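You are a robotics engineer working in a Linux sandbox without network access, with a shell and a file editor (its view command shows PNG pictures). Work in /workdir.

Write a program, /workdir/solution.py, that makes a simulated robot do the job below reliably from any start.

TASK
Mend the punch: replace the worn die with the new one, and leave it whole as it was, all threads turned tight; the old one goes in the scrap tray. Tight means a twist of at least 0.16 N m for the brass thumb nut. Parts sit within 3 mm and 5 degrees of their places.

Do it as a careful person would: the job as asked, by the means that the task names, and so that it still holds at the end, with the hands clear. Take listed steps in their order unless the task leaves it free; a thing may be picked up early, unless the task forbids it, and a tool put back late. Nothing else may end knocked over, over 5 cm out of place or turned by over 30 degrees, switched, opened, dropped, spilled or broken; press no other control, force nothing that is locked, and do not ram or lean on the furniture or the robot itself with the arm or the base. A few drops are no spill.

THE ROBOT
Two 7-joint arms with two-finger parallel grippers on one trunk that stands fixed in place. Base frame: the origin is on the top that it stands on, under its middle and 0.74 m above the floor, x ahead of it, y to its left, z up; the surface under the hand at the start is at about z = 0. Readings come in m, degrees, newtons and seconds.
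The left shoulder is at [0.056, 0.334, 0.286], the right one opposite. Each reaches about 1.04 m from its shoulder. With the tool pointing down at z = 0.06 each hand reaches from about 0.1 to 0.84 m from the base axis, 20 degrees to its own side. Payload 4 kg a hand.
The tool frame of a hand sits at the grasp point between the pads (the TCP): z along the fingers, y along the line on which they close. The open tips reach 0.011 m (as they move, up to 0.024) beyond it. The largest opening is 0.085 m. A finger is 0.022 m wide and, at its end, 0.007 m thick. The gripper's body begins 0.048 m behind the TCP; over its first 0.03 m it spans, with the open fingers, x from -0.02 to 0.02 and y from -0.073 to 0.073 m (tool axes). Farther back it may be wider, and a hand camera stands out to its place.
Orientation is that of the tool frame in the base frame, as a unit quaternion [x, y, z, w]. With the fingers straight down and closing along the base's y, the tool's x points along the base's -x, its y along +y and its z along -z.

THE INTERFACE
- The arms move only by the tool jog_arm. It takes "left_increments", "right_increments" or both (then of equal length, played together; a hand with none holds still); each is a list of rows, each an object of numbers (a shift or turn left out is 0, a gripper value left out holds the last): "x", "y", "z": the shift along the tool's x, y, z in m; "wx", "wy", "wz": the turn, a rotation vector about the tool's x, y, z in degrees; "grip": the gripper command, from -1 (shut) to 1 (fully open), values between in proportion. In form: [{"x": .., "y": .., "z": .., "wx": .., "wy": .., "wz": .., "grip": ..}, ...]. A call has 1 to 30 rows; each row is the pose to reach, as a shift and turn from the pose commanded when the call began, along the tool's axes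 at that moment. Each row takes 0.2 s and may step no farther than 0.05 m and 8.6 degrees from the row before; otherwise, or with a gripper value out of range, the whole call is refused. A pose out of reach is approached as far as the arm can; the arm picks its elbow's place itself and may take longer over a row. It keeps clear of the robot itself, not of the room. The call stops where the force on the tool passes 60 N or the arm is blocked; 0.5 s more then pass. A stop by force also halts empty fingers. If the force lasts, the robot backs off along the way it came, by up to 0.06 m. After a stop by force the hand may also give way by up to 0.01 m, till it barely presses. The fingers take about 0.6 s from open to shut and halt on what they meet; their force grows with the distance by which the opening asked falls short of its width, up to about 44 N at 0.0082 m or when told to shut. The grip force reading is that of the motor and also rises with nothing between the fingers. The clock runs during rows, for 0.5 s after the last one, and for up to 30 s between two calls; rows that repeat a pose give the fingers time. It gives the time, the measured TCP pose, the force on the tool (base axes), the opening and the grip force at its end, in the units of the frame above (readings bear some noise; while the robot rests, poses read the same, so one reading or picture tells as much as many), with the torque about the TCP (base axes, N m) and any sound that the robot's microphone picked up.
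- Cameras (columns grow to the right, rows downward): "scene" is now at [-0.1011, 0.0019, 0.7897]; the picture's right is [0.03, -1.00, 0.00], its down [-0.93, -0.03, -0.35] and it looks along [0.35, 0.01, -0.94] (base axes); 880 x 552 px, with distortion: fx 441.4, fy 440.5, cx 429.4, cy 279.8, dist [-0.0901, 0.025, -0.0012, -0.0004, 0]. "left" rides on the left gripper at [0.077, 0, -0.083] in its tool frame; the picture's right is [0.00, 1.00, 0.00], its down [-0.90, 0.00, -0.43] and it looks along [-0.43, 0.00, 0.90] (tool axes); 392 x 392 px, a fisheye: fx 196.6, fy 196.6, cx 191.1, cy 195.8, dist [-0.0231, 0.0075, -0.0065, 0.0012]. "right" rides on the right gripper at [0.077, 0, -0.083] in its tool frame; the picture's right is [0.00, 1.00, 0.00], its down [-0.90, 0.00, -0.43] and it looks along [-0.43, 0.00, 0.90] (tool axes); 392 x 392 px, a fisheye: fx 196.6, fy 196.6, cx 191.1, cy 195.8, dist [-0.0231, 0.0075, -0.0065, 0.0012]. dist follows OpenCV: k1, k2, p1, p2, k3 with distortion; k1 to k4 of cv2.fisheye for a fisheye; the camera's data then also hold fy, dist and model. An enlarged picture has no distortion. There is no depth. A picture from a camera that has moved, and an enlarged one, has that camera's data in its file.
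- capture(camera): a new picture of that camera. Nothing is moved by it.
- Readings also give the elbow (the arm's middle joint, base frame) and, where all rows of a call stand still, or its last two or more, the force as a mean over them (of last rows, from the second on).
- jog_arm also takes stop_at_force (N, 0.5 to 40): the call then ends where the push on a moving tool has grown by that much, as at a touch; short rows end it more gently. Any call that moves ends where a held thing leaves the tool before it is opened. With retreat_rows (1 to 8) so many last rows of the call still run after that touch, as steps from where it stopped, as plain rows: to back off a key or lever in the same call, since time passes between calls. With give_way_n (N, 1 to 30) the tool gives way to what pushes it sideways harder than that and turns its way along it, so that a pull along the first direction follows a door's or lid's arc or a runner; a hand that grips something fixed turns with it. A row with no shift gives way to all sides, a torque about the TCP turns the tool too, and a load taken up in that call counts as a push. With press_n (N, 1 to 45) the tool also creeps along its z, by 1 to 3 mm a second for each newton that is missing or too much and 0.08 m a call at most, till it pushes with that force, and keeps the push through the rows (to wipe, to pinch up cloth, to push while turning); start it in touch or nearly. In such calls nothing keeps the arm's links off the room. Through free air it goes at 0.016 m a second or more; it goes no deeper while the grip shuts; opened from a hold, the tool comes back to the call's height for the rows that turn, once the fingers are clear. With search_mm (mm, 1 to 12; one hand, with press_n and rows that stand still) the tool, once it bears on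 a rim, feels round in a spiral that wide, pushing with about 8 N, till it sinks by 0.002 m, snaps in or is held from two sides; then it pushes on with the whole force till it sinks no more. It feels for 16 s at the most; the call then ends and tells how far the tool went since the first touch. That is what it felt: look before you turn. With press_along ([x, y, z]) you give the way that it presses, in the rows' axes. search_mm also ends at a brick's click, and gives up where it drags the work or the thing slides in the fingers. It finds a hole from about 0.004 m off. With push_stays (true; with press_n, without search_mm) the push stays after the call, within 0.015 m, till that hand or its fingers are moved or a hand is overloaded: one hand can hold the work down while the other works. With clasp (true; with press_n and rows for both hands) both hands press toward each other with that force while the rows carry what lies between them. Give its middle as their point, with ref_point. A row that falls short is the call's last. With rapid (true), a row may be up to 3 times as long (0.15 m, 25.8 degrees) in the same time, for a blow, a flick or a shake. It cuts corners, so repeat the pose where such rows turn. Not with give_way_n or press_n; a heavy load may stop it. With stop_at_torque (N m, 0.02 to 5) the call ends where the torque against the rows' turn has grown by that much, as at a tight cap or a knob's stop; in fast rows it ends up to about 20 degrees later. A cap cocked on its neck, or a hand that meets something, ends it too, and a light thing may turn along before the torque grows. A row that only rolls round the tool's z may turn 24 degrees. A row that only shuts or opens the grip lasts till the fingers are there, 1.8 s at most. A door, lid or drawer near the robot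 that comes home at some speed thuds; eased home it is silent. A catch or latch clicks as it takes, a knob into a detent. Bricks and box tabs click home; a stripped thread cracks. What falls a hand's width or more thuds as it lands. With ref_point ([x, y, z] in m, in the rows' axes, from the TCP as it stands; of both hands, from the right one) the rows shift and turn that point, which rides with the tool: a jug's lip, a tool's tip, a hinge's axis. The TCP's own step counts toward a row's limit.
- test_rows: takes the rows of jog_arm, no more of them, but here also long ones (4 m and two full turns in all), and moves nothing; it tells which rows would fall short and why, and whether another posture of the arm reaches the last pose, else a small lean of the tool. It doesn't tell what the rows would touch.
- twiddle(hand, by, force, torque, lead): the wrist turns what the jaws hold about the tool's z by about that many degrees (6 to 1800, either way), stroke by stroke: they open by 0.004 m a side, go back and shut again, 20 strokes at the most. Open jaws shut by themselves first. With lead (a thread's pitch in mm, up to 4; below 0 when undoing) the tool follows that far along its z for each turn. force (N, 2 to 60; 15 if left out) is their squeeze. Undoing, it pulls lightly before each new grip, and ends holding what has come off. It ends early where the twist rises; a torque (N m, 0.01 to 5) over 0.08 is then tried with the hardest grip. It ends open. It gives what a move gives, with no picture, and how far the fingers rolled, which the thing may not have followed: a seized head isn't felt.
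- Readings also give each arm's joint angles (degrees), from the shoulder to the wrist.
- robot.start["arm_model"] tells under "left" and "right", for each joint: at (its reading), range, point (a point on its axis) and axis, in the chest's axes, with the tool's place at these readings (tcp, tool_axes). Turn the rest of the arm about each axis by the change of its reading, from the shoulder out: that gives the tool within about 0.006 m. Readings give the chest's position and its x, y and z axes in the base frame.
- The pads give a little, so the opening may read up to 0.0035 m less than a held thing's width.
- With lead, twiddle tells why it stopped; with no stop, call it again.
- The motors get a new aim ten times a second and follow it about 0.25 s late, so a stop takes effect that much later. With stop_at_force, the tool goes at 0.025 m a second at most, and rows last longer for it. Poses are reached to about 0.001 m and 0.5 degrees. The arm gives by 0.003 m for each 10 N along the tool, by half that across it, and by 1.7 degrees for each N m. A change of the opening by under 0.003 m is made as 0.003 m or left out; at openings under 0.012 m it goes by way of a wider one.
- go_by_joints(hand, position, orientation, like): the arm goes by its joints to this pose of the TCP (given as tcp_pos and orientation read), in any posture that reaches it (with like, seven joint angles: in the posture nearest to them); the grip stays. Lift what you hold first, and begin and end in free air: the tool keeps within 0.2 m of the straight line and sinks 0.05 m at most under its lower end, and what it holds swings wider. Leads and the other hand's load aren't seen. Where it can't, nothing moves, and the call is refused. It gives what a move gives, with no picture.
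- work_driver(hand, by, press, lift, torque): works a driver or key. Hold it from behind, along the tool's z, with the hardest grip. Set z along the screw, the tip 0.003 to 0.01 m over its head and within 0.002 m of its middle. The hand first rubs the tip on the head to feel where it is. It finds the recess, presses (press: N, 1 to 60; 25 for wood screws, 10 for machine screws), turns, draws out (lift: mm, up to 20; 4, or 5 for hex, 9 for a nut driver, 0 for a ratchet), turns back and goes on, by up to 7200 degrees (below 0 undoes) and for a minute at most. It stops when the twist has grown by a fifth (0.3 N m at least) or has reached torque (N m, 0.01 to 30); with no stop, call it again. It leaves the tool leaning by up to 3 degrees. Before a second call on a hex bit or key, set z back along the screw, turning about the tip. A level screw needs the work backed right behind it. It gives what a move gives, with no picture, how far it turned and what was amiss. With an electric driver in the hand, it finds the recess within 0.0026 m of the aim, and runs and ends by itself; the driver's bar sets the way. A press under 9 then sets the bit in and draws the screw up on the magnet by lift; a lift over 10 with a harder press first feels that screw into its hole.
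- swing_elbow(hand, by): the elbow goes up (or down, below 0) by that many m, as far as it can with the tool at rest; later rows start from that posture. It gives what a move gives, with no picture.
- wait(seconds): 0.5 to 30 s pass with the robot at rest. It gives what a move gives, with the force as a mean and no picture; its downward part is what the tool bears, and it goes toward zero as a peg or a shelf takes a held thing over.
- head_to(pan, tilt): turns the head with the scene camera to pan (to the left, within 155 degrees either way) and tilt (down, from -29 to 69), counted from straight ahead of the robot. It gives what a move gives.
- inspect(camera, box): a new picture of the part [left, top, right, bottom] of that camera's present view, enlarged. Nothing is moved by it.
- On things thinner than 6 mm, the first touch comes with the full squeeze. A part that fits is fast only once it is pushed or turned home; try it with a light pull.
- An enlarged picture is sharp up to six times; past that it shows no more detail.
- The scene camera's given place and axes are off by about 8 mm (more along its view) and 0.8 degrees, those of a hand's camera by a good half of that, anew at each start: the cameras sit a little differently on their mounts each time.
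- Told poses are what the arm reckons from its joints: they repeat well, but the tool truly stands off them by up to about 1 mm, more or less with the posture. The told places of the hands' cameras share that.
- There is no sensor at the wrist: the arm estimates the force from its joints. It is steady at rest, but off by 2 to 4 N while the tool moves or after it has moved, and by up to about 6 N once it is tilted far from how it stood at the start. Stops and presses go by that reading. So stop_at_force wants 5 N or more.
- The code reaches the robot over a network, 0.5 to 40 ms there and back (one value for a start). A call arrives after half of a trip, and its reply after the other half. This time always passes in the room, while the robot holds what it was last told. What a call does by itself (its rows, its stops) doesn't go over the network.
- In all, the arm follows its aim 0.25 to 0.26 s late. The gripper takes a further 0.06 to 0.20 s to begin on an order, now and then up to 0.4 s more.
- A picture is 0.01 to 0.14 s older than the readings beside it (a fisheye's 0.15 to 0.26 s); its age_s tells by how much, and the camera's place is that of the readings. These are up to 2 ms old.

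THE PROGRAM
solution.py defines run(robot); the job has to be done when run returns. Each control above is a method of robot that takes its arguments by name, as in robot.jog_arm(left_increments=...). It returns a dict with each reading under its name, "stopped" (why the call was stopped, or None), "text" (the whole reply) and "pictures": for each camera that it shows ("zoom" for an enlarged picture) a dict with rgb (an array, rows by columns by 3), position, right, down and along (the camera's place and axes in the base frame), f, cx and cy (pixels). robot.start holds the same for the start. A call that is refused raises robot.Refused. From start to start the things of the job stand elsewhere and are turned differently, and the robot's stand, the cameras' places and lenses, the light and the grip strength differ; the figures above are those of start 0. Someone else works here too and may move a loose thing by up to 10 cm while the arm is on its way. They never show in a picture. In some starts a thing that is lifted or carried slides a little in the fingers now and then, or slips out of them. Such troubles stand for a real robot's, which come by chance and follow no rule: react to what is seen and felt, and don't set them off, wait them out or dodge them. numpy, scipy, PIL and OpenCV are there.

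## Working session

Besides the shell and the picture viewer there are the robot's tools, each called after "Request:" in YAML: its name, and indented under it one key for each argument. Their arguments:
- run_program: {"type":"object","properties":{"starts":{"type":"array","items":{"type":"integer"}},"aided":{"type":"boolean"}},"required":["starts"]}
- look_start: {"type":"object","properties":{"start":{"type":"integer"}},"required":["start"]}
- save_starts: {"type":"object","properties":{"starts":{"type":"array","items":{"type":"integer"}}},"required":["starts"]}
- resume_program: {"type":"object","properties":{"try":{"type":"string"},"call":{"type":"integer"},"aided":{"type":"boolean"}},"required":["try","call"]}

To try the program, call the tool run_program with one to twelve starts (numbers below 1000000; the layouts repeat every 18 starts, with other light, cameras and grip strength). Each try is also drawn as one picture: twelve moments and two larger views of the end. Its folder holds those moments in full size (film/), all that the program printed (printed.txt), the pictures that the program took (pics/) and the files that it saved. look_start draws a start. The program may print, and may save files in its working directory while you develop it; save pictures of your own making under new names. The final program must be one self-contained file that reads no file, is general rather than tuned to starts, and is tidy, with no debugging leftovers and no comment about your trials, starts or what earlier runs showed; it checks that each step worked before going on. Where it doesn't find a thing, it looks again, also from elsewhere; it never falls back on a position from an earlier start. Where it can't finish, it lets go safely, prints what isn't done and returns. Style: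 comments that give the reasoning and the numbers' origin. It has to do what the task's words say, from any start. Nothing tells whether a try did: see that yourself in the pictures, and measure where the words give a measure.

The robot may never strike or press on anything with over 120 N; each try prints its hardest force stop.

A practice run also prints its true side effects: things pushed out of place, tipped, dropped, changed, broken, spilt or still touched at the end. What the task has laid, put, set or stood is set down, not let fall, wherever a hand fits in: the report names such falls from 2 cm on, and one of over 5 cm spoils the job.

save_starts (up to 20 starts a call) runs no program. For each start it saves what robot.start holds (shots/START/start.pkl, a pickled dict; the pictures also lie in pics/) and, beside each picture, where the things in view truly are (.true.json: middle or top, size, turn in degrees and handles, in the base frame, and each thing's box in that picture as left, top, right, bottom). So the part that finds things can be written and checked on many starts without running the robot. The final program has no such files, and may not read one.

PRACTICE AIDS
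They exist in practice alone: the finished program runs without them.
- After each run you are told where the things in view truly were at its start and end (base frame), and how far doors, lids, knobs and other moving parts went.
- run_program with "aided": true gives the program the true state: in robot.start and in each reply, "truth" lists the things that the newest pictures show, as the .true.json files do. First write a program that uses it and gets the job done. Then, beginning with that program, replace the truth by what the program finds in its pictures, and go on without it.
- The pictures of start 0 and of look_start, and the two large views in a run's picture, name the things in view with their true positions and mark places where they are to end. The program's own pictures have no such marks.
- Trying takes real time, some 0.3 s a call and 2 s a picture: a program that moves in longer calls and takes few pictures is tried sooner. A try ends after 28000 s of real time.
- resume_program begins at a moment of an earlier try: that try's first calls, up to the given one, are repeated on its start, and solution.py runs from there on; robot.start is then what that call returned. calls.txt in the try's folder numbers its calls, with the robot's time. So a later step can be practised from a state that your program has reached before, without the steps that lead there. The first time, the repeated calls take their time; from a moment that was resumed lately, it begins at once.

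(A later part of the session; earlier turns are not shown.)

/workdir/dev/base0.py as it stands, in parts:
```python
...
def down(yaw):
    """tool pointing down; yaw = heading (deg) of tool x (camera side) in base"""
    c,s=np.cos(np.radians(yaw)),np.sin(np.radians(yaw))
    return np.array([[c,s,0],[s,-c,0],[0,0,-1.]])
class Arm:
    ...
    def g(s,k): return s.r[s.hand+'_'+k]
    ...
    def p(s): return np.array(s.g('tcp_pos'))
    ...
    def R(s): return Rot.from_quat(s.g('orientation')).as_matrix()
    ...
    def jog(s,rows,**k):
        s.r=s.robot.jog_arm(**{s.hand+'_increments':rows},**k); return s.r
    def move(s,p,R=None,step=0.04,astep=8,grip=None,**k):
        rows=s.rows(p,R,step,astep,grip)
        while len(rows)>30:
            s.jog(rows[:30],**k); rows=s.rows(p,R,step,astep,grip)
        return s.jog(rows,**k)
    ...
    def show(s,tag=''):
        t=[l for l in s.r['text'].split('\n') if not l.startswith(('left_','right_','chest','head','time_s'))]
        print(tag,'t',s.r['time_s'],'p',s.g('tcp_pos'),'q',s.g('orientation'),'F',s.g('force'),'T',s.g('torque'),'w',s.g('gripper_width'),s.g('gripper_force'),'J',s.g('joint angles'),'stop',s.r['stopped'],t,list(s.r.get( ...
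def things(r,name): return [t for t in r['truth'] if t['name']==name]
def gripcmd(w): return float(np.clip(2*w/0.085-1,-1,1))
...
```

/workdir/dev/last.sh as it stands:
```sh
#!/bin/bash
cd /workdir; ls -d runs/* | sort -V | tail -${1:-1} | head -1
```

```bash
cd /workdir; cat > dev/log.sh <<'EOF'
#!/bin/bash
sed -e "s/ J \[[^]]*\] stop/ stop/" -e "s/\"\(right\|left\) joints allow[^\"]*\"//" -e 's/ q \[[^]]*\]//' -e 's/stop stopped in row.*as far along as the tool got \[/STOP [/' -e 's/"stopped in row[^"]*"//' $1 | cut -c1-${2:-230}
EOF
chmod +x dev/log.sh; d=$(dev/last.sh); dev/log.sh $d/log.txt; tail -1 $d/calls.txt
```

```text
over worn t 392.1 p [0.1442, 0.1067, 0.062] F [-0.1, -0.5, -1.2] T [0.21, -0.01, 0.05] w 0.0316 43.3 stop None [] []
    [('worn die', [0.144, 0.107, 0.038], -88.0, 1)]
in t 393.6 p [0.1437, 0.1074, 0.0501] F [-1.9, -1.1, 1.8] T [0.22, 0.17, 0.1] w 0.0316 43.8 STOP [, ] []
   above seat 0.0011000000000000038
    [('worn die', [0.143, 0.107, 0.026], -88.0, 0)]
    [('worn die', [0.143, 0.107, 0.026], -88.0, 0)]
grip stripper t 406.9 p [0.4006, -0.3598, 0.0219] F [0.2, 0.6, 1.8] T [0.01, -0.26, 0.02] w 0.044 43.3 stop None [] []
    [('yellow st', [0.399, -0.36, 0.173], -170.0, 0)]
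over stripper t 415.0 p [0.1433, 0.1087, 0.1378] F [-0.6, -0.8, -0.3] T [0.06, -0.2, 0.03] w 0.044 43.5 stop None [] []
    [('yellow st', [0.143, 0.107, 0.117], -88.0, 2)]
in t 419.0 p [0.143, 0.1091, 0.0629] F [0.1, -0.7, -0.2] T [0.17, -0.05, 0.07] w 0.044 43.5 STOP [, ] []
   above seat 0.004900000000000002
    [('yellow st', [0.143, 0.107, 0.042], -88.0, 0)]
search t 436.2 p [0.1427, 0.1105, 0.0619] F [3.0, -17.3, 8.5] T [0.28, -0.21, 0.33] w 0.044 44.5 stop None [, 'the right tool went since the first touch: [-0.0001, 0.0014, -0.0011]'] []
   above seat 0.0039000000000000007
    [('yellow st', [0.143, 0.108, 0.042], -88.0, 0)]
    [('yellow st', [0.143, 0.108, 0.042], -88.0, 0)]
grip spring t 449.1 p [0.42, -0.2213, 0.0357] F [-0.3, -0.2, 0.3] T [0.25, -0.07, -0.03] w 0.0299 43.7 stop None [] []
    [('red ureth', [0.421, -0.221, 0.166], -148.0, 1), ('red ureth', [0.361, -0.269, 0.016], -150.0, 0)]
over spring t 458.1 p [0.1431, 0.1646, 0.1519] F [0.3, -1.0, 0.5] T [0.21, -0.03, 0.06] w 0.0299 43.5 stop None [] []
    [('red ureth', [0.143, 0.165, 0.129], -86.0, 1), ('red ureth', [0.361, -0.269, 0.016], -150.0, 0)]
in t 461.7 p [0.1415, 0.1652, 0.0854] F [-1.7, -1.9, 2.1] T [0.22, 0.03, 0.0] w 0.0299 43.7 STOP [, ] []
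   above seat 0.0034000000000000002
    [('red ureth', [0.141, 0.165, 0.063], -87.0, 0), ('red ureth', [0.361, -0.269, 0.016], -150.0, 0)]
search t 478.7 p [0.1405, 0.1657, 0.0852] F [0.9, -1.0, 3.1] T [0.36, -0.17, 0.1] w 0.0299 43.5 stop None [, 'the right tool went since the first touch: [-0.0011, 0.0003, -0.0003]'] []
   above seat 0.0031999999999999945
    [('red ureth', [0.14, 0.166, 0.063], -87.0, 1), ('red ureth', [0.361, -0.269, 0.016], -150.0, 0)]
    [('red ureth', [0.141, 0.165, 0.063], -87.0, 0), ('red ureth', [0.361, -0.269, 0.016], -150.0, 0)]
grip spring t 490.9 p [0.3624, -0.2699, 0.0353] F [0.1, -0.7, 1.2] T [0.17, -0.06, 0.18] w 0.0299 43.6 stop None [] []
    [('red ureth', [0.141, 0.165, 0.063], -87.0, 0), ('red ureth', [0.361, -0.271, 0.17], -149.0, 0)]
over spring t 499.2 p [0.1448, 0.0519, 0.1519] F [-0.4, -0.5, 1.2] T [0.15, -0.1, 0.02] w 0.0299 44.0 stop None [] []
    [('red ureth', [0.141, 0.165, 0.063], -87.0, 0), ('red ureth', [0.145, 0.051, 0.133], -88.0, 0)]
in t 503.0 p [0.1454, 0.0512, 0.0823] F [-0.6, -1.0, 1.9] T [0.22, -0.25, 0.15] w 0.0299 43.3 STOP [, ] []
   above seat 0.0002999999999999947
    [('red ureth', [0.141, 0.165, 0.063], -87.0, 0), ('red ureth', [0.145, 0.05, 0.063], -88.0, 0)]
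    [('red ureth', [0.141, 0.165, 0.063], -87.0, 0), ('red ureth', [0.145, 0.05, 0.063], -87.0, 0)]
grip holder t 513.4 p [0.2133, 0.3766, 0.0681] F [1.6, -1.0, 1.4] T [0.38, 0.07, 0.13] w 0.0479 43.9 stop None [] []
    [('punch hol', [0.212, 0.38, 0.16], -87.0, 0)]
over holder t 519.2 p [0.145, 0.1029, 0.1387] F [-0.7, -1.0, -2.1] T [0.04, -0.16, 0.05] w 0.0479 44.0 stop None [] []
    [('punch hol', [0.145, 0.107, 0.12], -87.0, 0)]
in t 521.8 p [0.1435, 0.103, 0.1013] F [-0.5, -3.2, -2.2] T [0.22, 0.09, 0.19] w 0.0479 44.3 STOP [, ] []
   above seat -0.00019640204719814647
    [('punch hol', [0.143, 0.108, 0.082], -88.0, 0)]
    [('punch hol', [0.143, 0.108, 0.082], -88.0, 0)]
grip nut t 531.7 p [0.3407, -0.1602, 0.0294] F [-0.3, -0.3, 1.3] T [0.12, -0.04, 0.13] w 0.0296 43.9 stop None [] []
    [('brass thu', [0.261, 0.0, 0.009], 48.0, 0), ('brass thu', [0.341, -0.16, 0.168], 112.0, 1)]
over nut t 541.0 p [0.1413, 0.1649, 0.1442] F [-1.0, -1.0, 0.2] T [0.2, -0.23, 0.03] w 0.0296 42.9 stop None [] []
    [('brass thu', [0.261, 0.0, 0.009], 48.0, 0), ('brass thu', [0.141, 0.165, 0.123], -148.0, 0)]
392 541.1 s capture
```

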